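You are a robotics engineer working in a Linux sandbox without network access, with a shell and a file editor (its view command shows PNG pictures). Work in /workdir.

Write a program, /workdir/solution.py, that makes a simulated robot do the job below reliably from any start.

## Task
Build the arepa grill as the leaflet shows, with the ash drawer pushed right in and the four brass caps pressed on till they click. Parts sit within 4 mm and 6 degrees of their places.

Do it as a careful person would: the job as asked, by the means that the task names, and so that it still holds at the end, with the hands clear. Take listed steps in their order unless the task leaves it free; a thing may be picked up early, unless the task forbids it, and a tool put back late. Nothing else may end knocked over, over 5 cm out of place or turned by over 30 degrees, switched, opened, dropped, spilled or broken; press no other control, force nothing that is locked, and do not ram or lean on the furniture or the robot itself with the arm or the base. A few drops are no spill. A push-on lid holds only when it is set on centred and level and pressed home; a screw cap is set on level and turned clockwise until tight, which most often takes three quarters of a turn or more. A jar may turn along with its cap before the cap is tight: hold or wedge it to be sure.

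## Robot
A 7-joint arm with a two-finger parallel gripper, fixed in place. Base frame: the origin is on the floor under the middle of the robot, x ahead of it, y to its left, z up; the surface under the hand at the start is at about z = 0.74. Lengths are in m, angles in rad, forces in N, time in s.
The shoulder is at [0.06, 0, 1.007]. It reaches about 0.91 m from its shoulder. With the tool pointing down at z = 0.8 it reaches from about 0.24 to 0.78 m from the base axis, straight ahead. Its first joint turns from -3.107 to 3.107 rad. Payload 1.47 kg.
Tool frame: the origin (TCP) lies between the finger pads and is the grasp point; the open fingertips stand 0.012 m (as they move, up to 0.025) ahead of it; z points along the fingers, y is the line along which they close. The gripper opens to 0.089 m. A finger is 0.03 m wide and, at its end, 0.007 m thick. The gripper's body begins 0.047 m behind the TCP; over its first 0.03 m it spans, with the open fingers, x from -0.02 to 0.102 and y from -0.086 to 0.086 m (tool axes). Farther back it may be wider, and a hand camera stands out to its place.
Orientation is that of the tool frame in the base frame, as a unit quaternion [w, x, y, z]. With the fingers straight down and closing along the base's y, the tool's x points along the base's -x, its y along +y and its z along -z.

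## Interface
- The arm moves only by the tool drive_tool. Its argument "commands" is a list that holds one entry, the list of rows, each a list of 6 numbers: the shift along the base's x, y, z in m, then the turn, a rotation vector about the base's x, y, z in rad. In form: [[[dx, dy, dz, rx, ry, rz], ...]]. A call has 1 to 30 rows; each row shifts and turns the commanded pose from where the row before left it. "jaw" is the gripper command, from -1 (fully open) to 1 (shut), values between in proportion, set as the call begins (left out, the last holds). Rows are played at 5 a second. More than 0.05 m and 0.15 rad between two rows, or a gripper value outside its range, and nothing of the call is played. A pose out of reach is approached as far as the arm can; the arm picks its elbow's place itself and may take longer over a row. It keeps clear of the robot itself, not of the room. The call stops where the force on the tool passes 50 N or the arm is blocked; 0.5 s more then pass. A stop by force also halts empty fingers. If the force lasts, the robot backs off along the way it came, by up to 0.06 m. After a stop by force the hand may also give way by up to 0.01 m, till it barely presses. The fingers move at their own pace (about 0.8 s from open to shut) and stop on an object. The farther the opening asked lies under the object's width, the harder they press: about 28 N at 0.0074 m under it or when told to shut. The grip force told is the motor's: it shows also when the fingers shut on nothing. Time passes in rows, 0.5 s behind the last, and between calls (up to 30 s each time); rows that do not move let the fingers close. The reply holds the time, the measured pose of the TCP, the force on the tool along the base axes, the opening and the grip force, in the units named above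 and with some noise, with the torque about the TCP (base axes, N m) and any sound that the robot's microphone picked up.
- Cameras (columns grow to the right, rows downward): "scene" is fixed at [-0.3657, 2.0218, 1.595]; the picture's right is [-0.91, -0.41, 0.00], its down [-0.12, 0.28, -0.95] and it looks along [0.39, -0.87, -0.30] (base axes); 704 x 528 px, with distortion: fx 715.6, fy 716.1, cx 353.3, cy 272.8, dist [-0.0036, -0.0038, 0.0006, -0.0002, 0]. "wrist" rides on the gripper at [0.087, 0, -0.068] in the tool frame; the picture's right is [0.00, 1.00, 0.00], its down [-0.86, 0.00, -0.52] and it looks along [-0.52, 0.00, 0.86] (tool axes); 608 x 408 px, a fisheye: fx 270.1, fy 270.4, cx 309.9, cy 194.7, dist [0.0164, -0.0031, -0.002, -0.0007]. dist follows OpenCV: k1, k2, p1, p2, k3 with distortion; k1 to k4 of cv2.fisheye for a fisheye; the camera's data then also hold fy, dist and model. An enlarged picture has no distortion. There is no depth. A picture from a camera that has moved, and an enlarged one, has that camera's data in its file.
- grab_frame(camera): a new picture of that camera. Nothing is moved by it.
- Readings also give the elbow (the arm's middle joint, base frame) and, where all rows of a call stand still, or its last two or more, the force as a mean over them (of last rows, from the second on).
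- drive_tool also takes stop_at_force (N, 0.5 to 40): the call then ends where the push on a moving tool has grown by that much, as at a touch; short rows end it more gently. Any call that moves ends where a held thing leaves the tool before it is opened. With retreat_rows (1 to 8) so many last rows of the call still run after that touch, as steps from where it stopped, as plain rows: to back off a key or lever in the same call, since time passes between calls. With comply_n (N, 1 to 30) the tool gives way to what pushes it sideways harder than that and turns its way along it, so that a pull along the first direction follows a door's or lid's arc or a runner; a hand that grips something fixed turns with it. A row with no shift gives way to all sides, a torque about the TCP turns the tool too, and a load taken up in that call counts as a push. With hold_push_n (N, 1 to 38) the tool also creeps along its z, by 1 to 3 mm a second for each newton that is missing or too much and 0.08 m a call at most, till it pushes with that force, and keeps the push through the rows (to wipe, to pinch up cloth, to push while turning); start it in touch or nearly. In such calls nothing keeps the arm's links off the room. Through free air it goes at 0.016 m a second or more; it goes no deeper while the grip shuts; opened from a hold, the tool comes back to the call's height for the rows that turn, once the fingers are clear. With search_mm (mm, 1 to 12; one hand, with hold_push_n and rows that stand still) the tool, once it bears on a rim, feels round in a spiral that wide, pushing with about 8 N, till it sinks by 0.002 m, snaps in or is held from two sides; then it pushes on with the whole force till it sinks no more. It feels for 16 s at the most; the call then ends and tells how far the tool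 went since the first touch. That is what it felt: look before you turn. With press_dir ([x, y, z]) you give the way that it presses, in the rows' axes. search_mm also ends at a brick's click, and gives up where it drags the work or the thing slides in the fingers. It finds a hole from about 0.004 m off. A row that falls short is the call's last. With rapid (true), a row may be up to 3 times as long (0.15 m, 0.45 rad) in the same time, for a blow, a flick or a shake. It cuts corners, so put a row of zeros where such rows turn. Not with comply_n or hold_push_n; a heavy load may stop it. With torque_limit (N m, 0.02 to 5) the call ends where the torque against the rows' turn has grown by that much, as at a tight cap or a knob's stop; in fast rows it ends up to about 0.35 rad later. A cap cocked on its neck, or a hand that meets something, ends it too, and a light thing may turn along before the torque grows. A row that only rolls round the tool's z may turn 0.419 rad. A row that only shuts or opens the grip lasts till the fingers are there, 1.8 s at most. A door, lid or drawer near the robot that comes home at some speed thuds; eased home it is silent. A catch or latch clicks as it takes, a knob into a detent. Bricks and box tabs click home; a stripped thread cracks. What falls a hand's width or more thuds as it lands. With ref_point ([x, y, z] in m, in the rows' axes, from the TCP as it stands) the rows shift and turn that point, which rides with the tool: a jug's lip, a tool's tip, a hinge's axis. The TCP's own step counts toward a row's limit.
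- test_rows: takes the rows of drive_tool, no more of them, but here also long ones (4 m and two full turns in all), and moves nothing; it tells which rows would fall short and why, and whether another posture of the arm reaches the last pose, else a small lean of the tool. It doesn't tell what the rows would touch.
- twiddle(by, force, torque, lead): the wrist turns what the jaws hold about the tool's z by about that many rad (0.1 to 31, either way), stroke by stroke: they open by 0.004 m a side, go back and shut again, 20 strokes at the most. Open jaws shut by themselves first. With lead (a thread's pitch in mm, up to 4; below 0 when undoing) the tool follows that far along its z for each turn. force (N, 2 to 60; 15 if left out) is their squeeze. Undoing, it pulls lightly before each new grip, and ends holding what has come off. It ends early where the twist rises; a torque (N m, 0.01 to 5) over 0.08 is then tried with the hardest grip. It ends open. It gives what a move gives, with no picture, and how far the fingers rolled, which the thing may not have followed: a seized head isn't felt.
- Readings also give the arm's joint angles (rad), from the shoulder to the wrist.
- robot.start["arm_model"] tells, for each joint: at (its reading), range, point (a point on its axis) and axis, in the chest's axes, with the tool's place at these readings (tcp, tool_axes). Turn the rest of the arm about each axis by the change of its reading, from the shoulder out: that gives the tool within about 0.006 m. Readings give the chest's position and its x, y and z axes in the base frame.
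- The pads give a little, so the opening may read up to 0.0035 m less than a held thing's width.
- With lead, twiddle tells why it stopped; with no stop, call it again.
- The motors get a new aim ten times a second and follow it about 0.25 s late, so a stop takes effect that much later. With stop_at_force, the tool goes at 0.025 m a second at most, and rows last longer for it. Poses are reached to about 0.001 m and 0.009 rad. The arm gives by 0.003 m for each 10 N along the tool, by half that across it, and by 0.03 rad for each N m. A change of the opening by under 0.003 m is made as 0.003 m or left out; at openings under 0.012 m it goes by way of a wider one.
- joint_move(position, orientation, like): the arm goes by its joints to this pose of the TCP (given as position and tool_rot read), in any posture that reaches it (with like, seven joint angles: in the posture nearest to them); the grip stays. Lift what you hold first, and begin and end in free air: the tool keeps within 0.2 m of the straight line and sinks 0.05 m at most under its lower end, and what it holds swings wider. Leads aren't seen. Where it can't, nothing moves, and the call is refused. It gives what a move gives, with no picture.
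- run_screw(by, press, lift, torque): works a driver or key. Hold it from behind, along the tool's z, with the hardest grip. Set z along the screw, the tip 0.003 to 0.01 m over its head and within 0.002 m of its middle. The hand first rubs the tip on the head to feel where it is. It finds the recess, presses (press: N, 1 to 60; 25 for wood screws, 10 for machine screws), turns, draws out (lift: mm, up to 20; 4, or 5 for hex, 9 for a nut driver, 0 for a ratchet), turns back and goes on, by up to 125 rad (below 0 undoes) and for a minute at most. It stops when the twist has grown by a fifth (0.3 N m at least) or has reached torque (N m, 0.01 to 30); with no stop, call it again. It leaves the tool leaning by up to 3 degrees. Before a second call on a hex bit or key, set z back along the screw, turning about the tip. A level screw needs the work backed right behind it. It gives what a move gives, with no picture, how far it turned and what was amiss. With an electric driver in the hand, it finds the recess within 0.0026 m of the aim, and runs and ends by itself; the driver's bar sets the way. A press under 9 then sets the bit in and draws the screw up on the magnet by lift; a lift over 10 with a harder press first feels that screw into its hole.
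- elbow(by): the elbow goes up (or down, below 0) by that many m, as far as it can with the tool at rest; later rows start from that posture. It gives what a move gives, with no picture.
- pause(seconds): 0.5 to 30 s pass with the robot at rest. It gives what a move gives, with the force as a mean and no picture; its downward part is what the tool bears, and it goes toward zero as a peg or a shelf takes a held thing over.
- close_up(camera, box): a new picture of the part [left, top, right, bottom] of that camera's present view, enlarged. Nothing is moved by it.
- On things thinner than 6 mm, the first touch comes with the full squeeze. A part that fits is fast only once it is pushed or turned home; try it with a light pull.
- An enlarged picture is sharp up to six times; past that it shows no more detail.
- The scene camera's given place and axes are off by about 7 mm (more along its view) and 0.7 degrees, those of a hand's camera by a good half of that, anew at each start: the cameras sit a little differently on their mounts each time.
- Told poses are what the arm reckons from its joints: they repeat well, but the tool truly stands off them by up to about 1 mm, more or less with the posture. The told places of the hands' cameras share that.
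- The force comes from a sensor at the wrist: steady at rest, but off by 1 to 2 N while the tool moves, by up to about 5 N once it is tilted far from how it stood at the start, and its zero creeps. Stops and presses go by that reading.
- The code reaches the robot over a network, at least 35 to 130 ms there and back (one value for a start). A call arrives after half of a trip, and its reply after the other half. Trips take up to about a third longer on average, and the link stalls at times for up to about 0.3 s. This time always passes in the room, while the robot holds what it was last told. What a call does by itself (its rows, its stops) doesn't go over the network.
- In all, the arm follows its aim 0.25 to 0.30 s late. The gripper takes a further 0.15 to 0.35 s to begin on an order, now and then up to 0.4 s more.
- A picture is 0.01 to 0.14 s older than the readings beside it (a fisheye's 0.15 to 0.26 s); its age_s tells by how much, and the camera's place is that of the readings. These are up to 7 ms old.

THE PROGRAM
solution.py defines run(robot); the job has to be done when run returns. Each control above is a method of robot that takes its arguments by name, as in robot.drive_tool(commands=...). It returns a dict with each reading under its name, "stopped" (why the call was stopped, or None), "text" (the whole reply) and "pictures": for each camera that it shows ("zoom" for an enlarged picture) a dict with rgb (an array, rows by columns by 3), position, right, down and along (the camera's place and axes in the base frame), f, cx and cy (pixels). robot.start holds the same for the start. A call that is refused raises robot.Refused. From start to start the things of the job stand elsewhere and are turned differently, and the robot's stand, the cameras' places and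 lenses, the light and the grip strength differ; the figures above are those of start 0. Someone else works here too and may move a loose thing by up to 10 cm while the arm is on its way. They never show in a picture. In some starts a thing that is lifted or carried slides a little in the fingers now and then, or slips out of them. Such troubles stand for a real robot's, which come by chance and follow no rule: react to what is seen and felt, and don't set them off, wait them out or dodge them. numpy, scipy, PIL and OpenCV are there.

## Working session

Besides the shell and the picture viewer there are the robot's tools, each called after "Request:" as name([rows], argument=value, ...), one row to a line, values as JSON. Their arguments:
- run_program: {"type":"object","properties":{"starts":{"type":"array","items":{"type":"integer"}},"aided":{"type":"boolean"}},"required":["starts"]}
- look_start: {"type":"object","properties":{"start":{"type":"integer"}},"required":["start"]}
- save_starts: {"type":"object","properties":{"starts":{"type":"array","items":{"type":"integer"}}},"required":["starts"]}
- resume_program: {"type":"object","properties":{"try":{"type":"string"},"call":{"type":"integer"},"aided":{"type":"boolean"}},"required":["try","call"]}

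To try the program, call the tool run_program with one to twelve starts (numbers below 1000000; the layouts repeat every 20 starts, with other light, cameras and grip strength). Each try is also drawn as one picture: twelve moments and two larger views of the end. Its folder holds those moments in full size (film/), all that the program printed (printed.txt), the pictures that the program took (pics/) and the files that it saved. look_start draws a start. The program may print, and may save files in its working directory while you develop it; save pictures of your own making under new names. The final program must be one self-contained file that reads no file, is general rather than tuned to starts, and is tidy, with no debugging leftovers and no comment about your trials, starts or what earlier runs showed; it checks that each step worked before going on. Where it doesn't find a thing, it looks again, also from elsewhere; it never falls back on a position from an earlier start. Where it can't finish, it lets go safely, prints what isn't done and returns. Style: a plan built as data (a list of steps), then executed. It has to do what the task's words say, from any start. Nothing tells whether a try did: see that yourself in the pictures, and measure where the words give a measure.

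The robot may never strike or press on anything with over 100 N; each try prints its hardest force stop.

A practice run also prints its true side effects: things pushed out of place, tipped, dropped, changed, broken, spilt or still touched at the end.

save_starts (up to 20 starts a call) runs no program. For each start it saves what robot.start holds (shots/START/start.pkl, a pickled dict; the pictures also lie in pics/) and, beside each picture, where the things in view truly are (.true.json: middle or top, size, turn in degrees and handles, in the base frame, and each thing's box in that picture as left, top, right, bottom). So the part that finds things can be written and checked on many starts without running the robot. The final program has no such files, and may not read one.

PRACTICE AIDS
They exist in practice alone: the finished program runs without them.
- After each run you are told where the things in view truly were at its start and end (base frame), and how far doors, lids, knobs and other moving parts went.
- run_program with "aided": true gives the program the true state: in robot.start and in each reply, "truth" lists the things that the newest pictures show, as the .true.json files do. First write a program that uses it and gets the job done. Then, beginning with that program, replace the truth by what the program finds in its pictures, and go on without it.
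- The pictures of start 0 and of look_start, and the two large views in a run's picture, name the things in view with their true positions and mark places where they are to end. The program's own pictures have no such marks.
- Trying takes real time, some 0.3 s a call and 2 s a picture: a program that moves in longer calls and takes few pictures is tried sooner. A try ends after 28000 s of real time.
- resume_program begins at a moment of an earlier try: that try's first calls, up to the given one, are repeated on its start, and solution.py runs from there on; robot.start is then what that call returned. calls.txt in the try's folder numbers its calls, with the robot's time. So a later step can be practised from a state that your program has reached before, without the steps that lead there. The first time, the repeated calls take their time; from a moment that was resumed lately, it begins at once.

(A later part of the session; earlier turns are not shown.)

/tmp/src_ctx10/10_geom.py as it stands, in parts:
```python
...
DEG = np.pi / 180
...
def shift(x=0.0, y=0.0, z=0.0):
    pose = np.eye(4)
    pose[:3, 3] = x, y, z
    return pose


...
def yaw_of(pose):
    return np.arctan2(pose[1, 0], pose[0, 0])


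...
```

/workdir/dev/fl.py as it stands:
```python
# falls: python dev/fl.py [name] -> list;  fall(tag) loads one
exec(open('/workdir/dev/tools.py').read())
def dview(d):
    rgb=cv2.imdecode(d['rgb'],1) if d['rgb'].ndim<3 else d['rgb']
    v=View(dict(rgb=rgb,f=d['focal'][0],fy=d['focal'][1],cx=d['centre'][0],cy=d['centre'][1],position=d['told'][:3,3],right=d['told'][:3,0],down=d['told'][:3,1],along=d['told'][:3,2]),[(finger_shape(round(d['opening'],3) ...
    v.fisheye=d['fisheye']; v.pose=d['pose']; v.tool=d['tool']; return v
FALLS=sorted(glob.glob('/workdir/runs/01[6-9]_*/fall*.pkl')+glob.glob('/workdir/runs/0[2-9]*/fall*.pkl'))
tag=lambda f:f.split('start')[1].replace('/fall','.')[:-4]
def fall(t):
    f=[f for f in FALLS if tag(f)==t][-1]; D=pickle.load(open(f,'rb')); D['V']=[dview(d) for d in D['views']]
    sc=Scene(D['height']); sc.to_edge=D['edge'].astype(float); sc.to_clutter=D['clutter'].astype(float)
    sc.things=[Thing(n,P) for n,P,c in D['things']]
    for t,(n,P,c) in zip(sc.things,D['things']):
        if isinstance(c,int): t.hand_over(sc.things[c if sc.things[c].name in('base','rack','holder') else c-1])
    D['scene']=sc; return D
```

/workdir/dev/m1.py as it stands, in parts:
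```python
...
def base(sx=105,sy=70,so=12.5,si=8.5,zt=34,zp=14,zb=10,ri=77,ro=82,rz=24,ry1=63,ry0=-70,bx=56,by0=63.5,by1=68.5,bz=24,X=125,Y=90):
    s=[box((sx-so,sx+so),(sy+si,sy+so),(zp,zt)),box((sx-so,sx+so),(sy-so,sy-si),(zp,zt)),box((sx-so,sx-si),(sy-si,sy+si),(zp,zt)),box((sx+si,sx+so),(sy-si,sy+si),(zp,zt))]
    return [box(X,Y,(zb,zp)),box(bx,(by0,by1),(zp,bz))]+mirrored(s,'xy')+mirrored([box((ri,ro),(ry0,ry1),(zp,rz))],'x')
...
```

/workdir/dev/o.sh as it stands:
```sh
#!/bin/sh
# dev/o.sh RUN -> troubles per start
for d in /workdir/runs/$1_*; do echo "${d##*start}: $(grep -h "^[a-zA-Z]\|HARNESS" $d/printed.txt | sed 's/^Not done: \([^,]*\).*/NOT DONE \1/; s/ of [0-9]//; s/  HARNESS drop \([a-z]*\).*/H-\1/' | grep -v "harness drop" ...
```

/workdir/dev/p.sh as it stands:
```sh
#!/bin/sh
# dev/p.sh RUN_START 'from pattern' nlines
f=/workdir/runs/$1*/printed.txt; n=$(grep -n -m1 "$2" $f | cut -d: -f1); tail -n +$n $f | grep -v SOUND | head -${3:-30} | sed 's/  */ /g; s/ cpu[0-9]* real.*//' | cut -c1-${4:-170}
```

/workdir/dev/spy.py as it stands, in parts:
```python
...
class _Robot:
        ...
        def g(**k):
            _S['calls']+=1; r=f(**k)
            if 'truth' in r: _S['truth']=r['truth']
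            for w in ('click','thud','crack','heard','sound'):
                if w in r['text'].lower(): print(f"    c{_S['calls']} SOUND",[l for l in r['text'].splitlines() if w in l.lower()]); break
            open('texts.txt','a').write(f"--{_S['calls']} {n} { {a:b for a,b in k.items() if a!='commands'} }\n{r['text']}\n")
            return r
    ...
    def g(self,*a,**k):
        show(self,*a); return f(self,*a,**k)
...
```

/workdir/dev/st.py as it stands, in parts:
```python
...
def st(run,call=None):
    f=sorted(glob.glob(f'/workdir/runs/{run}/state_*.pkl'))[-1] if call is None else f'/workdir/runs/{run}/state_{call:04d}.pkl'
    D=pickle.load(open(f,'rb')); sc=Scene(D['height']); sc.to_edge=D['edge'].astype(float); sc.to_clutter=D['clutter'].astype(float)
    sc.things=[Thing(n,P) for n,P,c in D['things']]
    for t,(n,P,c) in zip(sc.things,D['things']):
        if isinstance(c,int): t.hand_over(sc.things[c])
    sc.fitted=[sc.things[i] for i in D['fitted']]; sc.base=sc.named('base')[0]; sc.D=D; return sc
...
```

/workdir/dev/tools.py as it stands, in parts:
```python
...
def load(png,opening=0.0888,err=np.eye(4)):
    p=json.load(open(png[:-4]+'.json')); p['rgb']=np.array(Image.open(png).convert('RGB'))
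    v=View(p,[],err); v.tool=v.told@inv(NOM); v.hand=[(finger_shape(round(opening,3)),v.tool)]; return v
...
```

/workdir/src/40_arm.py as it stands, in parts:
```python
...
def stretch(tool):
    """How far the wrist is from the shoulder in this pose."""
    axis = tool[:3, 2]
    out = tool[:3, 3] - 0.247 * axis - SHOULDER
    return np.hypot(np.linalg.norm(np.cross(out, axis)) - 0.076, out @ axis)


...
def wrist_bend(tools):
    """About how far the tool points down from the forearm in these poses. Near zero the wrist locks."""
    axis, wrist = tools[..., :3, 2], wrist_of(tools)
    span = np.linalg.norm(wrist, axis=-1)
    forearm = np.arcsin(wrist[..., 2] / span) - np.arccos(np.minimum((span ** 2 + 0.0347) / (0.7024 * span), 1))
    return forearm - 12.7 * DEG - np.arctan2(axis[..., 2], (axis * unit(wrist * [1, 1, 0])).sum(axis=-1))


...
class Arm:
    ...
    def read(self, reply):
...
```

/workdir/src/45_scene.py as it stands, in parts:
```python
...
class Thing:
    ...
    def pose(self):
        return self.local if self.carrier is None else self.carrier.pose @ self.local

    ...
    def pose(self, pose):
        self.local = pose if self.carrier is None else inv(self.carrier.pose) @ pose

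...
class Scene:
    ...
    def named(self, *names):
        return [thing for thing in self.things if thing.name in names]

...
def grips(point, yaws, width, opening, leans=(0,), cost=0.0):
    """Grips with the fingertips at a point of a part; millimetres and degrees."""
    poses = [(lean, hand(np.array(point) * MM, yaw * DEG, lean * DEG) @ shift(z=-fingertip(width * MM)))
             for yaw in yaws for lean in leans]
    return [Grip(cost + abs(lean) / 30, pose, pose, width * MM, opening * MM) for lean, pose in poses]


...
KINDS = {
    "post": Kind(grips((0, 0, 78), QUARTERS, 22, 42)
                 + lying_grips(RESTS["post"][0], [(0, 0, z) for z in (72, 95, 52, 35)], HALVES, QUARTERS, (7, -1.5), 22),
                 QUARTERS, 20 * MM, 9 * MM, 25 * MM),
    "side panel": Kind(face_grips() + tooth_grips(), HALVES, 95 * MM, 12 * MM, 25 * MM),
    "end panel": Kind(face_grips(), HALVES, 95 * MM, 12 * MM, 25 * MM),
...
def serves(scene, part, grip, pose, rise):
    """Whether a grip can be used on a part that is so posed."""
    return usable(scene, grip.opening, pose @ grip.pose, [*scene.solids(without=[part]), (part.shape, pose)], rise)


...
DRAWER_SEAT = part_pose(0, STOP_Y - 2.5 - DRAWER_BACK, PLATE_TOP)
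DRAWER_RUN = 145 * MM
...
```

```bash
cd /workdir && cat src/40_arm.py; cat dev/spy.py; cat dev/st.py
```

```text
# ------------------------------------------------------------------------------------------ arm

FULL_OPENING = 0.0888
SHOULDER = np.array([0.06, 0.0, 1.007])
CAMERA_SLANT = 31 * DEG
STILL = np.zeros(6)


class Trouble(Exception):
    """A step did not go as it should."""


class OutOfReach(Trouble):
    """The arm could not follow, as when a joint is at its end."""


def hand(point, yaw, lean=0.0):
    """A tool pose, fingers down. The camera is on the side that yaw points to; lean swings the
    fingers toward that side."""
    return flat(*point, yaw) @ turn(x=np.pi) @ turn(y=lean)


def heading(tool):
    """The yaw of a tool pose."""
    return np.arctan2(tool[0, 1], -tool[1, 1])


def bearing(pose):
    """The direction from the shoulder to a pose, seen from above."""
    return np.arctan2(pose[1, 3], pose[0, 3] - SHOULDER[0])


def wrist_roll(tool):
    """About how far the last joint is turned in this pose."""
    return wrap(bearing(tool @ shift(z=-0.2)) - heading(tool))


def stretch(tool):
    """How far the wrist is from the shoulder in this pose."""
    axis = tool[:3, 2]
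    out = tool[:3, 3] - 0.247 * axis - SHOULDER
    return np.hypot(np.linalg.norm(np.cross(out, axis)) - 0.076, out @ axis)


def wrist_of(tools):
    """About where the wrist is in these poses, seen from the shoulder."""
    axis, place = tools[..., :3, 2], tools[..., :3, 3] - SHOULDER
    out = place * [1, 1, 0]
    return place - 0.247 * axis - 0.076 * unit(out - (out * axis).sum(axis=-1, keepdims=True) * axis)


def wrist_bend(tools):
    """About how far the tool points down from the forearm in these poses. Near zero the wrist locks."""
    axis, wrist = tools[..., :3, 2], wrist_of(tools)
    span = np.linalg.norm(wrist, axis=-1)
    forearm = np.arcsin(wrist[..., 2] / span) - np.arccos(np.minimum((span ** 2 + 0.0347) / (0.7024 * span), 1))
    return forearm - 12.7 * DEG - np.arctan2(axis[..., 2], (axis * unit(wrist * [1, 1, 0])).sum(axis=-1))


WRIST = lathe((20, -46), (38, -33), (50, 0), sides=16) * MM


def arm_points(tool, opening):
    """Points on the hand and under the wrist, and how much room each one needs."""
    points, needed = hand_points(round(opening, 3))
    return np.vstack([apply(tool, points), SHOULDER + wrist_of(tool) + WRIST]), np.r_[needed, np.full(len(WRIST), 8 * MM)]


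def handy(tools, bend=12 * DEG):
    """Whether tool poses lean little enough, have the fingers about level with each other, and leave the wrist bent."""
    return ((tools[..., 2, 2] < -np.cos(62 * DEG)) & (np.abs(tools[..., 2, 1]) < np.sin(28 * DEG))
            & (wrist_bend(tools) > bend))


def within_reach(tool):
    return 0.14 < stretch(tool) < 0.638 and abs(wrist_roll(tool)) < 163 * DEG


def pulled_in(tool):
    """The pose, shifted level toward the arm's base, or away from it, as far as the reach demands."""
    for _ in range(100):
        if 0.16 < stretch(tool) < 0.638:
            break
        tool = shift(*np.sign(0.4 - stretch(tool)) * 4 * MM * unit(tool[:2, 3] - SHOULDER[:2])) @ tool
    return tool


class Arm:
    """The robot's controls in terms of poses."""

    def __init__(self, robot):
        self.robot, self.sounds, self.cramped = robot, "", False
        self.read(robot.start)
        self.aim = self.pose
        self.mount_error = np.eye(4)
        self.wide = View(robot.start["pictures"]["wrist"], [], self.mount_error)
        self.mount = inv(self.pose) @ self.wide.told

    def read(self, reply):
        self.pose = shift(*reply["position"])
        self.pose[:3, :3] = Rotation.from_quat(np.roll(reply["tool_rot"], -1)).as_matrix()
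        self.opening = reply["grip_width"]
        self.force, self.torque = np.array(reply.get("mean force", reply["wrist_force"])), reply["wrist_torque"]
        self.twisted, self.roll = abs(reply["joint angles"][2]) > 35 * DEG, reply["joint angles"][-1]
        self.elbow, self.stopped, self.text = np.array(reply["elbow"]), reply["stopped"], reply["text"]
        self.sounds += reply.get("heard", "")

    def drive(self, rows, **options):
        """Plays the rows; tells whether all of them were played."""
        for first in range(0, len(rows), 30):
            some = rows[first:first + 30]
            self.read(self.robot.drive_tool(commands=[[list(map(float, row)) for row in some]], **options))
            if self.stopped or "out of reach" in self.text:
                self.aim = self.pose
                if self.stopped:
                    return False
                self.cramped = True
                raise OutOfReach("a pose is out of reach")
            for row in some:
                self.aim = stepped(self.aim, row)
        return True

    def rows_through(self, goals, pace):
        """Rows that lead through the poses, each leg eased in and out, within the wrist's roll."""
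        rows, start, roll = [], self.aim, self.roll
        for goal in goals:
            swing = wrap(heading(goal) - heading(start))
            roll += wrap(wrist_roll(goal) - wrist_roll(start) + swing) - swing
            if abs(roll) > 185 * DEG:
                swing, roll = swing + np.sign(roll) * 2 * np.pi, wrap(roll)
            rest = step_between(start, stepped(goal, np.r_[0, 0, 0, 0, 0, -swing]))
            count = int(max(np.linalg.norm(rest[:3]) / 0.048, (abs(swing) + np.linalg.norm(rest[3:])) / 0.145) / pace) + 1
            shares = np.r_[0.5, np.ones(count - 1), 0.5] if count > 1 else np.ones(1)
            last = start
            for done in np.cumsum(shares) / shares.sum():
                here = stepped(stepped(start, rest * done), np.r_[0, 0, 0, 0, 0, swing * done])
                rows.append(step_between(last, here))
                last = here
            start = goal
        return rows

    def poses_through(self, goals, pace):
        return list(itertools.accumulate(self.rows_through(goals, pace), stepped, initial=self.aim))

    def move(self, *goals, pace=1.0, opening=None):
        """Goes through free air and comes to rest."""
        options = {} if opening is None else {"jaw": 1 - 2 * opening / FULL_OPENING}
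        if not self.drive(self.rows_through(goals, pace) + [STILL, STILL], **options):
            raise Trouble("the arm was stopped on its way")
        self.aim = self.pose

    def settle(self, goal):
        """Goes through free air to a pose near by, and corrects what is left over."""
        for _ in range(3):
            distance, angle = apart(self.pose, goal)
            if distance < 0.6 * MM and angle < 0.5 * DEG:
                break
            self.move(goal, pace=0.5)

    def feel(self, goal, force, stride=5 * MM, **options):
        """Goes straight and slowly toward a pose till the push has grown by force; tells whether
        it got there."""
        step = step_between(self.aim, goal)
        count = int(max(np.linalg.norm(step[:3]) / stride, np.linalg.norm(step[3:]) / 0.05)) + 1
        return self.drive([step / count] * count, stop_at_force=force, **options)

    def grip(self, opening):
        self.drive([STILL], jaw=1 - 2 * opening / FULL_OPENING)

    def lift_elbow(self):
        """Brings the elbow back to the top, if it has swung out sideways."""
        out = turn(z=bearing(self.pose @ shift(z=-0.25)))
        if abs((self.elbow - SHOULDER) @ out[:3, 1]) > 0.08:
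            self.read(self.robot.elbow(by=0.3))
            self.aim = self.pose

    def unfold(self, goal):
        """Goes to a pose with the elbow straight up, whatever the posture was."""
        like = [float(bearing(goal)), 0, 0, 1.5, 0, 1.5, float(wrist_roll(goal))]
        orientation = np.roll(Rotation.from_matrix(goal[:3, :3]).as_quat(), 1)
        with suppress(self.robot.Refused):
            self.read(self.robot.joint_move(position=goal[:3, 3].tolist(), orientation=orientation.tolist(), like=like))
        self.aim, self.cramped = self.pose, False

    def view(self, picture):
        return View(picture, [(finger_shape(round(self.opening, 3)), self.pose)], self.mount_error)

    def look(self):
        """The hand camera's whole picture."""
        self.wide = self.view(self.robot.grab_frame(camera="wrist")["pictures"]["wrist"])
        self.mount = inv(self.pose) @ self.wide.told
        return self.wide

    def look_at(self, points, margin=8):
        """An enlarged picture that holds the points."""
        size = np.array(self.wide.rgb.shape[1::-1])
        pixels = self.wide.lens(apply(inv(self.pose @ self.mount @ self.mount_error), points))
        pixels = np.clip(pixels, self.wide.centre - 190, self.wide.centre + 190)
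        middle = (pixels.min(axis=0) + pixels.max(axis=0)) / 2
        half = np.maximum(np.ptp(pixels, axis=0) / 2 + margin, 45)
        frame = np.r_[np.maximum(middle - half, 0), np.minimum(middle + half, size)]
        return self.view(self.robot.close_up(camera="wrist", box=[int(v) for v in frame])["pictures"]["zoom"])

# ---- development only: logging
import pickle as _pk, time as _time
_T0=_time.time()
_S={'n':0,'robot':None,'fits':[],'calls':0,'clock':0,'truth':None}
def _f(a,k=1000,d=1): return '['+' '.join(f'{x*k:.{d}f}' for x in a)+']'
_read0=Arm.read
def _read(self,reply):
    _read0(self,reply); _S['clock']=reply.get('clock',0)
    extra={k:v for k,v in reply.items() if 'sound' in k or 'heard' in k}
    if reply.get('stopped') or extra or 'out of reach' in reply['text']:
        print(f"    c{_S['calls']} t{_S['clock']:.0f} at {_f(reply['position'])} F{_f(self.force,1)} w{self.opening*1000:.1f} {'touch' if 'as much as was asked' in (reply.get('stopped') or '') else reply.get('stopped')} {extra or ''}",'OUT OF REACH' if 'out of reach' in reply['text'] else '')
    new={k for k in set(reply)-_S.setdefault('keys',set(reply)) if not k.startswith(('stopped in','mean','joints all'))}
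    if new: print('    new keys',{k:reply[k] for k in new if k!='pictures'}); _S['keys']|=new
Arm.read=_read
class _Robot:
    def __init__(s,r): s._r=r; s.start=r.start; s.Refused=r.Refused
    def __getattr__(s,n):
        f=getattr(s._r,n)
        def g(**k):
            _S['calls']+=1; r=f(**k)
            if 'truth' in r: _S['truth']=r['truth']
            for w in ('click','thud','crack','heard','sound'):
                if w in r['text'].lower(): print(f"    c{_S['calls']} SOUND",[l for l in r['text'].splitlines() if w in l.lower()]); break
            open('texts.txt','a').write(f"--{_S['calls']} {n} { {a:b for a,b in k.items() if a!='commands'} }\n{r['text']}\n")
            return r
        return g
_sight0=Builder.sight
def _sight(self,thing,view,spread,pivot=None,**k):
    before=thing.pose; rs=[]
    global fit
    f0=fit
    def f1(*a,**kk):
        r=f0(*a,**kk); rs.append(r); return r
    fit=f1
    try: ok=_sight0(self,thing,view,spread,pivot,**k)
    finally: fit=f0
    r=min(rs,key=lambda r:np.abs(r.pose-thing.pose).sum()) if ok else max(rs,key=lambda r:r.support)
    P=np.eye(4) if pivot is None else pivot
    d=step_between(np.eye(4),inv(before@P)@r.pose@P); _S['n']+=1
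    tr=''
    if _S['truth']:
        c=apply(r.pose,thing.shape.middle); key={'side panel':'notched','end panel':'ledged'}.get(thing.name,thing.name)
        ts=[t for t in _S['truth'] if key in t['name']]
        if ts:
            t=min(ts,key=lambda t:np.linalg.norm(c-t['centre'])); tr=f" vs truth {_f(c-t['centre'])} yaw {wrap(yaw_of(r.pose)/DEG-t['yaw'],90):.1f} tilt {t['tilt']}"
            if thing is self.held: tr+=f" slid {_f(self.arm.pose[:3,:3].T@(t['centre']-apply(self.arm.pose@inv(self.held_by.pose),thing.shape.middle)))}"
    print(f"  s{_S['n']} c{_S['calls']} {thing.name}{' (held)' if thing is self.held else ''} sup {'>'.join('%.2f'%x.support for x in rs)}/{r.samples}{'' if ok else ' UNSEEN'} d{_f(d[:3])}{_f(d[3:],1/DEG)}{tr}")
    _pk.dump(dict(name=thing.name,rgb=cv2.imencode('.jpg',view.rgb,[1,97])[1],focal=view.focal,centre=view.centre,fisheye=view.fisheye,pose=view.pose,told=view.told,tool=self.arm.pose,opening=self.arm.opening,
        before=before,after=r.pose,spread=spread,pivot=pivot,group=[(t.name,inv(thing.pose)@t.pose) for t in self.scene.group(thing)],
        others=[(t.name,t.pose) for t in self.scene.things if t not in self.scene.group(thing)]),open(f"s{_S['n']:03d}.pkl",'wb'))
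    return ok
Builder.sight=_sight
def _wrap(cls,name,show):
    f=getattr(cls,name)
    def g(self,*a,**k):
        show(self,*a); return f(self,*a,**k)
    setattr(cls,name,g)
_wrap(Builder,'take',lambda s,p,g:print(f"  take {p.name} {_f(p.pose[:3,3])} cost {g.cost:.1f} lean {tilt_of(g.pose@turn(x=np.pi))/DEG:.0f} w {g.width*1e3:.0f} stretch {stretch(p.pose@g.pose):.3f} roll {wrist_roll(p.pose@g.pose)/DEG:.0f}"))
_wrap(Builder,'drag',lambda s,k,r:print(f"  drag {k} {len(r)} from {_f(r[0][:2,3])} {yaw_of(r[0])/DEG:.0f} to {_f(r[-1][:2,3])} {yaw_of(r[-1])/DEG:.0f}"))
_wrap(Builder,'let_go',lambda s,*a:print(f"  let go at {_f((inv(s.base.pose)@s.held.pose)[:3,3])} F{_f(s.arm.force,1)} w{s.arm.opening*1000:.1f}"))
_push0=Builder.push
def _push(self,c,w,r,f,done):
    def d(s): print(f"  push short {s*1000:.1f} F{_f(self.arm.force,1)} {self.arm.sounds}"); return done(s)
    return _push0(self,c,w,r,f,d)
Builder.push=_push
_wrap(Builder,'place_base',lambda s:print(f"  height {s.scene.height:.4f} mount {_f(s.arm.mount_error[:3,3])}"))
def _dump(b,**more):
    T=b.scene.things
    _pk.dump(dict(height=b.scene.height,err=b.arm.mount_error,things=[(t.name,t.pose,None if t.carrier is None else 'arm' if t.carrier is b.arm else T.index(t.carrier)) for t in T],
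        fitted=[T.index(t) for t in b.fitted],step=_S['step'],edge=b.scene.to_edge.astype(np.float16),clutter=b.scene.to_clutter.astype(np.float16),
        held=b.held and (T.index(b.held),tuple(b.held_by),b.taken_from,b.seat),part=b.part in T and T.index(b.part),**more),open(f"state_{_S['calls']:04d}.pkl",'wb'))
def _keep(b,v):
    return dict(rgb=cv2.imencode('.jpg',v.rgb,[1,97])[1],focal=v.focal,centre=v.centre,fisheye=v.fisheye,pose=v.pose,told=v.told,tool=b.arm.pose,opening=b.arm.opening,truth=_S['truth'])
_hunt0=Builder.hunt
def _hunt(b,part,guesses=()):
    _dump(b); T=b.scene.things; P=part.pose; call=_S['calls']; print(f"  HUNT {part.name} c{call} t{_S['clock']:.0f} from {_f(part.middle(),d=0)}")
    things=[(t.name,t.pose,T.index(t.carrier) if t.carrier in T else None) for t in T if t is not part]; vs=[]; log=[]
    f0,f2,v0=Finder.fit_fallen,Finder.fit_in_place,b.arm.view
    def logged(f,k):
        def g(self,*a):
            r=f(self,*a); log.append((len(vs),Fit(r[1],r[0],k))); return r
        return g
    def v1(p):
        v=v0(p); vs.append(_keep(b,v)); return v
    Finder.fit_fallen,Finder.fit_in_place,b.arm.view=logged(f0,''),logged(f2,'*'),v1; found=None
    try: _hunt0(b,part,guesses); found=part.pose
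    finally:
        Finder.fit_fallen,Finder.fit_in_place=f0,f2; del b.arm.view; true=None
        for n in sorted({n for n,_ in log}):
            rs=sorted((r for m,r in log if m==n),key=lambda r:-r.support); rs=[r for i,r in enumerate(rs) if all(apart(r.pose,q.pose)[0]>.006 or r.pose[:3,2]@q.pose[:3,2]<.9 for q in rs[:i])][:3]
            print(f"    views {n}:",' | '.join(f"{r.support:.2f}{r.samples} {_f(apply(r.pose,part.shape.middle)-[0,0,b.scene.height],d=0)} t{tilt_of(r.pose)/DEG:.0f}" for r in rs))
        key={'side panel':'notched','end panel':'ledged'}.get(part.name,part.name); ts=[t for v in vs for t in v['truth'] or [] if key in t['name']]
        if ts and found is not None:
            true=min(ts[::-1],key=lambda t:np.linalg.norm(part.middle()-t['centre'])); print(f"    vs truth {_f(part.middle()-true['centre'])} tilt {true['tilt']}")
        _pk.dump(dict(views=vs[:12],name=part.name,pose=P,true=true,found=found,guesses=list(guesses),height=b.scene.height,things=things,edge=b.scene.to_edge.astype(np.float16),clutter=b.scene.to_clutter.astype(np.float16)),open(f'fall{call:04d}.pkl','wb'))
Builder.hunt=_hunt
_wrap(Builder,'shift_part',lambda s,p,m:print(f"  shift {p.name} tilt {tilt_of(p.pose)/DEG:.0f} to {_f(m.spot[:3,3],d=0)} tilt {tilt_of(m.spot)/DEG:.0f} drop {(m.release-m.spot)[2,3]*1e3:.0f} lean {180-tilt_of(p.pose@m.grip.pose)/DEG:.0f}>{180-tilt_of(m.release@m.grip.pose)/DEG:.0f} cpu{_time.process_time():.0f}"))
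def _titled(step):
    def g(b,*a):
        print(f"== {step.title} c{_S['calls']} t{_S['clock']:.0f} cpu{_time.process_time():.0f} real{_time.time()-_T0:.0f} rss{__import__('resource').getrusage(0).ru_maxrss>>10}")
        _S['step']=_TITLES.index(step.title); _dump(b)
        return getattr(b,step.action.__name__)(*a)
    return step._replace(action=g)
_TITLES=[s.title for s in PLAN]
_el0=Arm.lift_elbow
_rd1=Arm.read
def _rd(self,r): _rd1(self,r); _S['J']=np.array(r['joint angles'])
Arm.read=_rd
def _el(self):
    c,t,J=_S['calls'],_S['clock'],_S['J']; _el0(self)
    if _S['calls']>c: print(f"  elbow c{c} {_S['clock']-t:.1f}s {_f(J,1/DEG,0)} > {_f(_S['J'],1/DEG,0)}")
Arm.lift_elbow=_el
_wrap(Builder,'unfold',lambda s:print(f"  unfold c{_S['calls']}"))
PLAN=[_titled(s) for s in PLAN]
_run0=run
def run(robot):
    _run0(_Robot(robot)); print(" "*2600+f"END c{_S['calls']} t{_S['clock']:.0f} cpu{_time.process_time():.0f} real{_time.time()-_T0:.0f} rss{__import__('resource').getrusage(0).ru_maxrss>>10}")
# st('017_start60',604) -> scene of a state dump; plan(scene) draws it from above
exec(open('/workdir/dev/fl.py').read())
def st(run,call=None):
    f=sorted(glob.glob(f'/workdir/runs/{run}/state_*.pkl'))[-1] if call is None else f'/workdir/runs/{run}/state_{call:04d}.pkl'
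    D=pickle.load(open(f,'rb')); sc=Scene(D['height']); sc.to_edge=D['edge'].astype(float); sc.to_clutter=D['clutter'].astype(float)
    sc.things=[Thing(n,P) for n,P,c in D['things']]
    for t,(n,P,c) in zip(sc.things,D['things']):
        if isinstance(c,int): t.hand_over(sc.things[c])
    sc.fitted=[sc.things[i] for i in D['fitted']]; sc.base=sc.named('base')[0]; sc.D=D; return sc
def plan(sc,k=1):
    r=sc.relief([]); im=np.dstack([np.clip(60+r*1400,0,255)]*3).astype(np.uint8); im[sc.to_edge<0]//=3; im[sc.to_clutter<0,2]=0
    return cv2.resize(im[::-1,::-1],None,fx=k,fy=k,interpolation=0)
```

```bash
cd /workdir && cat > /tmp/a1.py <<'E'
exec(open('/workdir/dev/st.py').read())
for n in (80,81,82,84,85,87,88,89,90,91):
    import glob,pickle
    fs=sorted(glob.glob(f'/workdir/runs/018_start{n}/state_*.pkl'))
    f=[f for f in fs if pickle.load(open(f,'rb'))['step']==12][0]
    sc=st(f'018_start{n}',int(f[-8:-4]))
    d=sc.named('drawer')[0]; g=KINDS['drawer'].grips[0]
    seat=sc.base.pose@DRAWER_SEAT
    entry=sc.base.pose@shift(y=-DRAWER_RUN,z=.1)@DRAWER_SEAT
    print(n,np.round(sc.base.pose[:2,3],3),round(yaw_of(sc.base.pose)/DEG),'bend take %.0f seat %.0f entry %.0f'%tuple(wrist_bend(p@g.pose)/DEG for p in (d.pose,seat,entry)), 'serves',serves(sc,d,g,d.pose,.01),serves(sc,d,g,seat,.03),'stretch',round(stretch(d.pose@g.pose),3),round(stretch(seat@g.pose),3))
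E
OMP_NUM_THREADS=1 python3 /tmp/a1.py; dev/o.sh 018 | head -70
```

```text
80 [0.55  0.018] -113 bend take 94 seat 5 entry 40 serves False True stretch 0.89 0.267
81 [ 0.569 -0.083] -72 bend take 97 seat 8 entry 37 serves False True stretch 0.95 0.297
82 [ 0.566 -0.082] -37 bend take 37 seat 28 entry 51 serves True True stretch 0.595 0.382
84 [ 0.566 -0.023] -68 bend take 25 seat 6 entry 38 serves False True stretch 0.534 0.284
85 [ 0.564 -0.083] -78 bend take 86 seat 5 entry 37 serves False True stretch 0.825 0.283
87 [ 0.571 -0.116] -85 bend take 64 seat 5 entry 35 serves False True stretch 0.659 0.29
88 [ 0.565 -0.148] -85 bend take 75 seat 6 entry 35 serves False True stretch 0.704 0.298
89 [0.602 0.02 ] -73 bend take 90 seat 5 entry 32 serves False True stretch 0.873 0.305
90 [0.556 0.076] -104 bend take 93 seat 5 entry 38 serves False True stretch 0.75 0.276
91 [0.605 0.02 ] -66 bend take 95 seat 8 entry 32 serves False True stretch 0.919 0.318
80: drawer 1: there is no grip for the drawer;drawer 1: the arm was stopped on its way;3x drawer 1: there is no grip for the drawer;NOT DONE drawer 1; unfolds 3
81: 4x drawer 1: there is no grip for the drawer;NOT DONE drawer 1; unfolds 4
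82: grate 1: the arm was stopped on its way;bar 3: the arm was stopped on its way;bar 3: the bar is not seen in its place;bar 6: the arm was stopped on its way; unfolds 6
83: 4x side panel 1: the side panel did not go down;NOT DONE side panel 1; unfolds 3
84: 4x drawer 1: there is no grip for the drawer;NOT DONE drawer 1; unfolds 3
85: base: the arm was stopped on its way;drawer 1: the arm was stopped on its way;4x drawer 1: there is no grip for the drawer;NOT DONE drawer 1; unfolds 4
86: 4x base: the base could not be brought into place;NOT DONE base; unfolds 3
87: 4x drawer 1: there is no grip for the drawer;NOT DONE drawer 1; unfolds 3
88: 2x post 4: the post is not seen in the fingers;4x drawer 1: there is no grip for the drawer;NOT DONE drawer 1; unfolds 6
89: post 4: the arm was stopped on its way;drawer 1: the fingers met something;drawer 1: the arm was stopped on its way;4x drawer 1: there is no grip for the drawer;NOT DONE drawer 1; unfolds 4
90: 4x drawer 1: there is no grip for the drawer;NOT DONE drawer 1; unfolds 6
91: 4x drawer 1: there is no grip for the drawer;NOT DONE drawer 1; unfolds 2
```

```bash
cd /workdir && cat dev/t4.py | head -40; dev/p.sh 018_start86 '' 70 200 | cut -c1-200
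```

```text
# grips for all layouts from truth
exec(open('dev/tools.py').read())
import time
for s in range(20):
    seen={}
    for c in ('scene','wrist'):
        for t in json.load(open(f'shots/{s}/pics/000_{c}.true.json'))['things']: seen[(t['name'],tuple(t['centre']))]=t
    by={}
    for t in seen.values(): by.setdefault(t['name'].split()[-1],[]).append(t)
    sc=Scene(.74); p=max(by['post'],key=lambda t:t['centre'][1])['centre']
    rack=Thing('rack',flat(p[0]+.124,p[1]-.081,.74,0)); sc.things=[rack]+[Thing(m,rack.pose@L,rack) for m,L in PACKED['rack'] if m!='post']
    B=Thing('base',flat(.6,p[1]-.36,.74,-80*DEG)); sc.things+=[B]+[Thing('post',B.pose@part_pose(x,y,14),B) for x,y in CORNERS]
    d=by['drawer'][0]; D=Thing('drawer',flat(*d['centre'][:2],.74,d['yaw']*DEG)); sc.things.append(D)
    line=f'{s} '; t0=time.time()
    for st in PLAN[7:11]:
        n,seat=st.arguments[:2]; part=min([x for x in sc.named(n) if x.carrier is rack],key=lambda x:x.pose[0,3])
        ch=choose_grip(sc,part,KINDS[n].grips,[B.pose@seat@turn(z=a*DEG) for a in HALVES])
        if not ch: line+=' NONE'; continue
        g=ch[0]; line+=f" | lean {tilt_of(g.pose@turn(x=np.pi))/DEG:.0f} x{g.pose[0,3]*1e3:.0f} z{g.pose[2,3]*1e3:.0f} w {g.width*1e3:.0f}"
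        part.hand_over(B); part.pose=ch[1]
    goal=[B.pose@DRAWER_SEAT]
    ch=choose_grip(sc,D,KINDS['drawer'].grips,goal); line+=f' || direct {bool(ch)} workable {workable(B.pose)}'
    ch=choose_grip(sc,D,CARRYING_GRIPS['drawer'],[flat(.45,-.3,.74,a*DEG) for a in TWELFTHS])
    if ch: g=ch[0]; line+=f" lean {tilt_of(g.pose@turn(x=np.pi))/DEG:.0f} cost {g.cost:.1f} {(g.pose[:3,3]*1e3).round()}"
    print(line,'%.1f'%(time.time()-t0))
== unfolding the arm c0 t0
 unfold c0
== finding the parts c2 t5
 unfold c10
 unfold c20
 c27 t55 at [386.7 29.8 776.5] F[0.2 -0.2 0.2] w0.0 touch 
 s1 c31 rack sup 0.71>0.71/934 d[-1.6 -1.5 0.0][0.0 0.0 -0.2]
 s2 c31 rack sup 0.26>0.25/962 UNSEEN d[-3.3 -0.3 0.0][0.0 0.0 -0.6]
 s3 c33 grate sup 0.92/466 d[-2.3 -1.0 -0.0][0.0 0.0 -0.1]
 s4 c35 drawer sup 0.92/534 d[-2.4 0.3 0.0][0.0 0.0 0.7]
 s5 c37 holder sup 0.34>0.32/366 UNSEEN d[3.3 -8.1 0.0][0.0 0.0 0.2]
 s6 c37 holder sup 0.35>0.74/367 d[-20.5 2.4 0.0][0.0 0.0 0.0]
 s7 c39 base sup 0.84/665 d[0.4 -0.4 0.0][0.0 0.0 -0.0]
 s8 c39 base sup 0.73/695 d[0.4 -0.4 0.0][0.0 0.0 -0.0]
== base c39 t85
 height 0.7400 mount [-3.9 0.5 0.7]
 s9 c41 base sup 0.84/668 d[-0.2 0.2 0.0][0.0 0.0 0.0]
 s10 c42 grate sup 0.95/124 d[0.8 -0.7 -0.0][0.0 0.0 -0.0]
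 s11 c43 cap sup 0.95/35 d[-1.9 -1.4 0.0][0.0 0.0 -0.3]
 s12 c44 cap sup 0.94/32 d[-1.8 -0.9 0.0][0.0 0.0 0.0]
 s13 c45 cap sup 0.99/62 d[-5.7 -0.1 0.0][0.0 0.0 -1.5]
 s14 c46 cap sup 0.94/33 d[-5.8 -2.8 0.0][0.0 0.0 0.4]
 shift grate tilt 0 to [630 -230 740] tilt 0 drop 0 lean 0>0 cpu16
 take grate [622.4 -84.9 740.0] cost 0.0 lean 0 w 11 stretch 0.494 roll -15
 s15 c49 grate sup 0.87/506 d[-0.5 0.5 1.3][0.0 0.0 0.0]
 c55 t110 at [630.0 -230.2 788.2] F[-0.8 0.3 -2.4] w11.5 touch 
 let go at [266.5 235.9 1.2] F[-0.8 0.3 -2.4] w11.5
 s16 c60 grate sup 0.89/543 d[-0.5 0.9 -0.0][0.0 0.0 0.1]
 shift cap tilt 0 to [450 -250 740] tilt 0 drop 0 lean 0>0 cpu18
 take cap [518.2 -138.4 740.0] cost 0.0 lean 0 w 28 stretch 0.403 roll 13
 s17 c63 cap sup 0.91/204 d[0.5 -0.5 1.7][0.0 0.0 0.3]
 c69 t142 at [450.6 -249.9 769.6] F[-0.1 -0.2 -0.2] w27.6 touch 
 let go at [280.9 56.0 1.6] F[-0.1 -0.2 -0.2] w27.6
 s18 c74 cap sup 1.00/60 d[-0.2 0.0 0.0][0.0 0.0 -0.0]
 drag 1 18 from [386.1 29.1] -88 to [401.0 39.0] -23
 s19 c77 base sup 0.79/686 d[0.3 -0.1 0.0][0.0 0.0 -0.1]
 c81 t167 at [429.6 63.5 771.4] F[-2.7 0.9 0.5] w70.3 stopped in row 10: the held thing left the tool; the commanded pose is now the measured one 
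 s20 c87 base sup 0.83/609 d[-0.6 -0.1 0.0][0.0 0.0 -1.2]
 s21 c88 cap sup 0.99/35 d[-0.0 0.0 0.0][0.0 0.0 -0.6]
 s22 c89 cap sup 1.00/36 d[0.2 0.1 0.0][0.0 0.0 0.3]
 s23 c90 cap sup 0.98/62 d[-0.1 -0.0 0.0][0.0 0.0 -0.3]
 s24 c91 cap sup 0.97/34 d[-0.1 -0.0 0.0][0.0 0.0 0.6]
 drag 1 10 from [378.5 21.8] -52 to [403.3 36.7] -27
 s25 c94 base sup 0.82/683 d[0.5 -0.4 0.0][0.0 0.0 -0.1]
 c99 t196 at [431.4 93.4 771.7] F[-4.6 -4.8 5.4] w66.7 stopped in row 1: the held thing left the tool; the commanded pose is now the measured one 
 s26 c105 base sup 0.75/680 d[5.0 -2.7 0.0][0.0 0.0 0.1]
 s27 c106 cap sup 0.93/35 d[-0.2 -0.1 0.0][0.0 0.0 -0.7]
 s28 c107 cap sup 0.94/35 d[-0.1 -0.0 0.0][0.0 0.0 0.8]
 s29 c108 cap sup 0.99/66 d[-0.0 -0.0 0.0][0.0 0.0 -0.3]
 s30 c109 cap sup 0.95/33 d[-0.1 -0.2 0.0][0.0 0.0 0.2]
 drag 0 29 from [404.3 33.5] -29 to [524.1 28.6] -29
 s31 c112 base sup 0.86/622 d[0.4 -0.2 0.0][0.0 0.0 -0.0]
 c119 t239 at [319.2 37.3 778.0] F[-2.3 0.1 2.3] w7.2 stopped in row 7: the force on the tool passed its limit at 54 N (the readings are from after the stop); the commanded pose is now the measured on
 new keys {'stops so far': '1, the hardest at 54 N'}
 s32 c124 base sup 0.77/687 d[0.6 0.8 0.0][0.0 0.0 -0.0]
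 s33 c125 cap sup 0.98/35 d[0.1 -0.2 0.0][0.0 0.0 -0.8]
 s34 c126 cap sup 0.96/32 d[0.1 -0.2 0.0][0.0 0.0 0.0]
 s35 c127 cap sup 0.99/66 d[0.1 -0.1 0.0][0.0 0.0 -0.6]
 s36 c128 cap sup 0.94/33 d[0.2 -0.1 0.0][0.0 0.0 -0.0]
 drag 0 29 from [406.2 33.9] -29 to [526.0 29.0] -29
 s37 c131 base sup 0.86/617 d[0.1 -0.5 0.0][0.0 0.0 0.0]
 c137 t280 at [319.7 38.7 778.1] F[-1.8 0.1 0.1] w7.2 stopped in row 6: the force on the tool passed its limit at 50 N (the readings are from after the stop); the commanded pose is now the measured on
 s38 c142 base sup 0.76/682 d[0.1 -0.3 0.0][0.0 0.0 -0.1]
 s39 c143 cap sup 0.99/35 d[0.0 0.2 0.0][0.0 0.0 -0.5]
 s40 c144 cap sup 0.96/31 d[0.0 0.2 0.0][0.0 0.0 0.0]
 s41 c145 cap sup 0.98/62 d[-0.0 0.0 0.0][0.0 0.0 -0.4]
 drag 0 29 from [406.4 34.2] -29 to [526.2 29.3] -29
 s42 c148 base sup 0.87/627 d[0.1 -0.1 0.0][0.0 0.0 0.0]
 c153 t317 at [319.2 38.7 777.6] F[-2.5 -1.5 3.4] w7.2 stopped in row 6: the force on the tool passed its limit at 55 N (the readings are from after the stop); the commanded pose is now the measured o
 s43 c158 base sup 0.75/676 d[0.0 -0.2 0.0][0.0 0.0 -0.1]
```

```bash
cd /workdir && cat dev/j.py; ls runs/018_start86 | head -30; python3 dev/j.py 018_start86 60 125
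```

```text
# python dev/j.py RUN_START from to -> joints per call
import sys,re,glob,numpy as np
t=open(glob.glob(f'/workdir/runs/{sys.argv[1]}*/texts.txt')[0]).read()
for b in re.split(r'^--',t,flags=re.M)[1:]:
    n=int(b.split()[0]); j=re.search(r'joint angles: (.*)',b)
    if int(sys.argv[2])<=n<=int(sys.argv[3]) and j and b.split()[1] not in('grab_frame','close_up'):
        o=re.search(r'out of reach.*',b)
        print(n,b.split()[1][:6],re.search(r'position: (.*)',b)[1],np.degrees(eval(j[1])).round().astype(int).tolist(),re.search(r'elbow: (.*)',b)[1],o[0][44:150] if o else '')
calls.txt
film
film.png
pics
printed.txt
s001.pkl
s002.pkl
s003.pkl
s004.pkl
s005.pkl
s006.pkl
s007.pkl
s008.pkl
s009.pkl
s010.pkl
s011.pkl
s012.pkl
s013.pkl
s014.pkl
s015.pkl
s016.pkl
s017.pkl
s018.pkl
s019.pkl
s020.pkl
s021.pkl
s022.pkl
s023.pkl
s024.pkl
s025.pkl
61 drive_ [0.5659, -0.204, 0.9601] [-20, -1, -2, 133, -1, 18, 1] [0.102, -0.0169, 1.3009] 
62 drive_ [0.5181, -0.139, 0.8255] [-17, 14, 0, 125, 0, 41, 12] [0.174, -0.0351, 1.2801] 
64 drive_ [0.5191, -0.1385, 0.8276] [-17, 13, 0, 125, 0, 41, 13] [0.174, -0.0351, 1.2801] 
65 drive_ [0.5195, -0.139, 0.7701] [-17, 21, 0, 126, 0, 33, 13] [0.2059, -0.045, 1.2621] 
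66 drive_ [0.5192, -0.1386, 0.7701] [-17, 21, 0, 127, 0, 32, 13] [0.2059, -0.0441, 1.2628] 
67 drive_ [0.519, -0.1388, 0.7806] [-17, 19, 0, 127, 0, 34, 13] [0.1991, -0.0419, 1.2671] 
68 drive_ [0.4494, -0.2501, 0.8089] [-27, 13, -6, 130, 2, 37, -4] [0.162, -0.0572, 1.281] 
69 drive_ [0.4506, -0.2499, 0.7696] [-27, 19, -5, 130, 3, 31, -5] [0.185, -0.0691, 1.2678] 
70 drive_ [0.4507, -0.2499, 0.7696] [-27, 19, -5, 130, 3, 31, -5] [0.185, -0.0691, 1.2678] 
71 drive_ [0.4509, -0.2502, 0.828] [-27, 11, -6, 129, 2, 40, -4] [0.153, -0.0521, 1.285] 
72 drive_ [0.4505, -0.2496, 0.9281] [-26, 1, -7, 122, 0, 56, -3] [0.1089, -0.0309, 1.299] 
73 drive_ [0.4009, -0.2185, 0.96] [-28, -28, -5, 153, -4, 30, 3] [-0.0211, 0.0371, 1.2911] 
75 drive_ [0.4009, -0.2185, 0.96] [-28, -28, -5, 153, -4, 30, 3] [-0.0211, 0.0371, 1.2911] 
76 drive_ [0.4517, 0.0311, 0.8304] [-16, -1, 21, 143, 1, 38, 45] [0.107, 0.0061, 1.301] 
78 drive_ [0.4515, 0.0306, 0.7724] [-15, 8, 19, 145, -6, 27, 49] [0.1529, -0.0082, 1.2901] 
79 drive_ [0.4516, 0.0308, 0.7714] [-17, 9, 20, 145, -7, 27, 36] [0.1539, -0.0092, 1.2888] 
80 drive_ [0.4484, 0.0467, 0.7716] [-17, 9, 22, 145, -7, 27, 26] [0.1542, -0.0069, 1.289] 
81 drive_ [0.4296, 0.0635, 0.7714] [-18, 6, 27, 149, -6, 26, 3] [0.1431, -0.0021, 1.293] 
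82 drive_ [0.4293, 0.0639, 0.7713] [-16, 6, 25, 149, -6, 26, 16] [0.1429, -0.0009, 1.2931] 
83 drive_ [0.4294, 0.063, 0.7711] [-16, 6, 25, 149, -6, 26, 16] [0.142, -0.0011, 1.2929] 
84 drive_ [0.4297, 0.0633, 0.829] [-16, -5, 26, 147, 4, 37, 9] [0.089, 0.015, 1.3029] 
85 drive_ [0.4298, 0.0636, 0.9225] [-14, -16, 23, 140, 8, 55, 6] [0.0299, 0.029, 1.302] 
86 drive_ [0.3589, 0.0204, 0.9604] [-14, -35, 16, 148, 10, 66, -9] [-0.06, 0.0439, 1.276] 
92 drive_ [0.3589, 0.0204, 0.9603] [-14, -35, 16, 148, 10, 66, -9] [-0.06, 0.0439, 1.276] 
93 drive_ [0.4299, 0.0621, 0.8308] [-16, -5, 26, 147, 4, 37, 10] [0.087, 0.0161, 1.303] 
95 drive_ [0.4303, 0.0623, 0.7715] [-16, 6, 25, 148, -6, 26, 18] [0.143, -0.001, 1.2931] 
96 drive_ [0.4307, 0.0626, 0.771] [-17, 6, 26, 149, -7, 26, 4] [0.1428, -0.0022, 1.293] 
97 drive_ [0.4301, 0.0772, 0.7705] [-17, 7, 28, 148, -8, 27, -5] [0.1471, -0.0011, 1.292] 
98 drive_ [0.4311, 0.0934, 0.7708] [-16, 8, 29, 147, -9, 27, -13] [0.15, -0.0, 1.2911] 
99 drive_ [0.4314, 0.0934, 0.7717] [-16, 8, 29, 147, -9, 27, -12] [0.1491, 0.0012, 1.291] 
100 drive_ [0.4311, 0.0933, 0.7709] [-14, 8, 27, 147, -8, 27, 1] [0.1498, 0.0021, 1.291] 
101 drive_ [0.4311, 0.0932, 0.7709] [-14, 8, 27, 147, -8, 27, 1] [0.1498, 0.0021, 1.291] 
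102 drive_ [0.4314, 0.0937, 0.8288] [-15, -3, 29, 145, 2, 37, -7] [0.0959, 0.0171, 1.302] 
103 drive_ [0.431, 0.0935, 0.9229] [-13, -15, 26, 138, 8, 56, -12] [0.036, 0.0292, 1.302] 
104 drive_ [0.3767, 0.0331, 0.9603] [-15, -33, 19, 147, 12, 63, -10] [-0.051, 0.047, 1.2789] 
110 drive_ [0.3768, 0.0331, 0.9603] [-15, -33, 19, 147, 12, 63, -10] [-0.051, 0.047, 1.2789] 
111 drive_ [0.3146, 0.038, 0.8362] [0, -32, 10, 169, 8, 42, -58] [-0.049, 0.0092, 1.2839] 
113 drive_ [0.3162, 0.0371, 0.8374] [0, -31, 10, 168, 8, 43, -58] [-0.0462, 0.0099, 1.285] 
114 drive_ [0.3153, 0.0368, 0.8366] [0, -31, 10, 169, 8, 42, -58] [-0.049, 0.0089, 1.2839] 
115 drive_ [0.3157, 0.0363, 0.779] [-1, -17, 11, 172, 8, 25, -58] [0.0231, 0.01, 1.302] 
116 drive_ [0.3156, 0.0362, 0.7791] [-1, -17, 11, 171, 7, 25, -57] [0.024, 0.0101, 1.3021] 
117 drive_ [0.3155, 0.0364, 0.7791] [-1, -17, 11, 171, 7, 25, -57] [0.0238, 0.0109, 1.3019] 
118 drive_ [0.3184, 0.0369, 0.778] [-1, -15, 11, 169, 7, 27, -57] [0.0359, 0.01, 1.303] 
119 drive_ [0.3192, 0.0373, 0.778] [-1, -14, 11, 168, 6, 29, -57] [0.041, 0.01, 1.3041] 
120 drive_ [0.3194, 0.0377, 0.7784] [-1, -14, 11, 168, 6, 29, -56] [0.04, 0.0111, 1.3039] 
121 drive_ [0.3238, 0.0369, 0.8354] [-1, -25, 9, 164, 6, 45, -58] [-0.019, 0.0089, 1.2939] 
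122 drive_ [0.3236, 0.0371, 0.9315] [0, -37, 7, 155, 5, 66, -58] [-0.0758, 0.0068, 1.272] 
123 drive_ [0.3805, 0.0302, 0.9602] [-14, -33, 17, 148, 11, 61, -10] [-0.0509, 0.044, 1.279] 
```

```bash
cd /workdir && awk '/^--11[6-9] /,/^--121 /' runs/018_start86/texts.txt | cut -c1-400 | head -90
```

```text
--116 drive_tool {'jaw': 1.0}
clock: 233.8
position: [0.3156, 0.0362, 0.7791]
tool_rot: [0.001, 0.863, 0.505, 0.0]
wrist_force: [3.3, -0.3, -0.5]
mean force: [0.67, -0.38, -0.07]
wrist_torque: [0.29, -0.17, 0.12]
grip_width: 0.0072
finger_force: 27.3
joint angles: [-0.01, -0.297, 0.192, 2.993, 0.126, 0.443, -1.002]
elbow: [0.024, 0.0101, 1.3021]
joints allow a turn about the tool's z of: [4.014, -2.967]
chest position: [0.0001, -0.0001, 1.007]
chest axes: [[1.0, 0.0, 0.0], [0.0, 1.0, 0.0], [0.0, 0.0, 1.0]]
--117 drive_tool {'stop_at_force': 35}
clock: 234.6
position: [0.3155, 0.0364, 0.7791]
tool_rot: [0.001, 0.863, 0.505, 0.0]
wrist_force: [2.2, -2.4, -0.3]
wrist_torque: [-0.14, 0.09, 0.18]
grip_width: 0.0072
finger_force: 28.1
joint angles: [-0.012, -0.297, 0.194, 2.993, 0.124, 0.443, -0.997]
elbow: [0.0238, 0.0109, 1.3019]
joints allow a turn about the tool's z of: [4.014, -2.967]
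chest position: [0.0001, -0.0002, 1.007]
chest axes: [[1.0, 0.0, 0.0], [0.0, 1.0, 0.0001], [0.0, -0.0001, 1.0]]
--118 drive_tool {'stop_at_force': 35}
clock: 237.2
position: [0.3184, 0.0369, 0.778]
tool_rot: [-0.007, 0.863, 0.505, -0.014]
wrist_force: [-22.0, -0.6, 11.0]
wrist_torque: [0.2, 0.24, 0.09]
grip_width: 0.0072
finger_force: 27.8
joint angles: [-0.021, -0.257, 0.19, 2.955, 0.115, 0.473, -1.0]
elbow: [0.0359, 0.01, 1.303]
joints allow a turn about the tool's z of: [4.538, -2.269]
chest position: [-0.0007, 0.0001, 1.007]
chest axes: [[1.0, 0.0, 0.0006], [0.0, 1.0, 0.0], [-0.0006, 0.0, 1.0]]
--119 drive_tool {'stop_at_force': 35}
clock: 239.1
position: [0.3192, 0.0373, 0.778]
tool_rot: [-0.014, 0.863, 0.505, -0.027]
wrist_force: [-2.3, 0.1, 2.3]
wrist_torque: [-0.13, 0.1, -0.05]
grip_width: 0.0072
finger_force: 27.7
joint angles: [-0.024, -0.237, 0.19, 2.927, 0.105, 0.511, -0.991]
elbow: [0.041, 0.01, 1.3041]
joints allow a turn about the tool's z of: [4.538, -2.269]
chest position: [0.0, 0.0, 1.0071]
chest axes: [[1.0, 0.0, 0.0], [0.0, 1.0, 0.0], [0.0, 0.0, 1.0]]
stops so far: 1, the hardest at 54 N
stopped in row 7: the force on the tool passed its limit at 54 N (the readings are from after the stop); the commanded pose is now the measured one
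--120 drive_tool {'jaw': 0.4144144144144144}
clock: 241.3
position: [0.3194, 0.0377, 0.7784]
tool_rot: [-0.01, 0.863, 0.505, -0.027]
wrist_force: [-0.3, -0.1, 0.9]
mean force: [-0.31, -0.07, 0.5]
wrist_torque: [-0.02, -0.02, 0.0]
grip_width: 0.0259
finger_force: 0.1
joint angles: [-0.026, -0.243, 0.197, 2.93, 0.096, 0.51, -0.981]
elbow: [0.04, 0.0111, 1.3039]
joints allow a turn about the tool's z of: [4.538, -2.269]
chest position: [0.0, 0.0, 1.0071]
chest axes: [[1.0, 0.0, 0.0], [0.0, 1.0, 0.0], [0.0, 0.0, 1.0]]
stops so far: 1, the hardest at 54 N
--121 drive_tool {}
```

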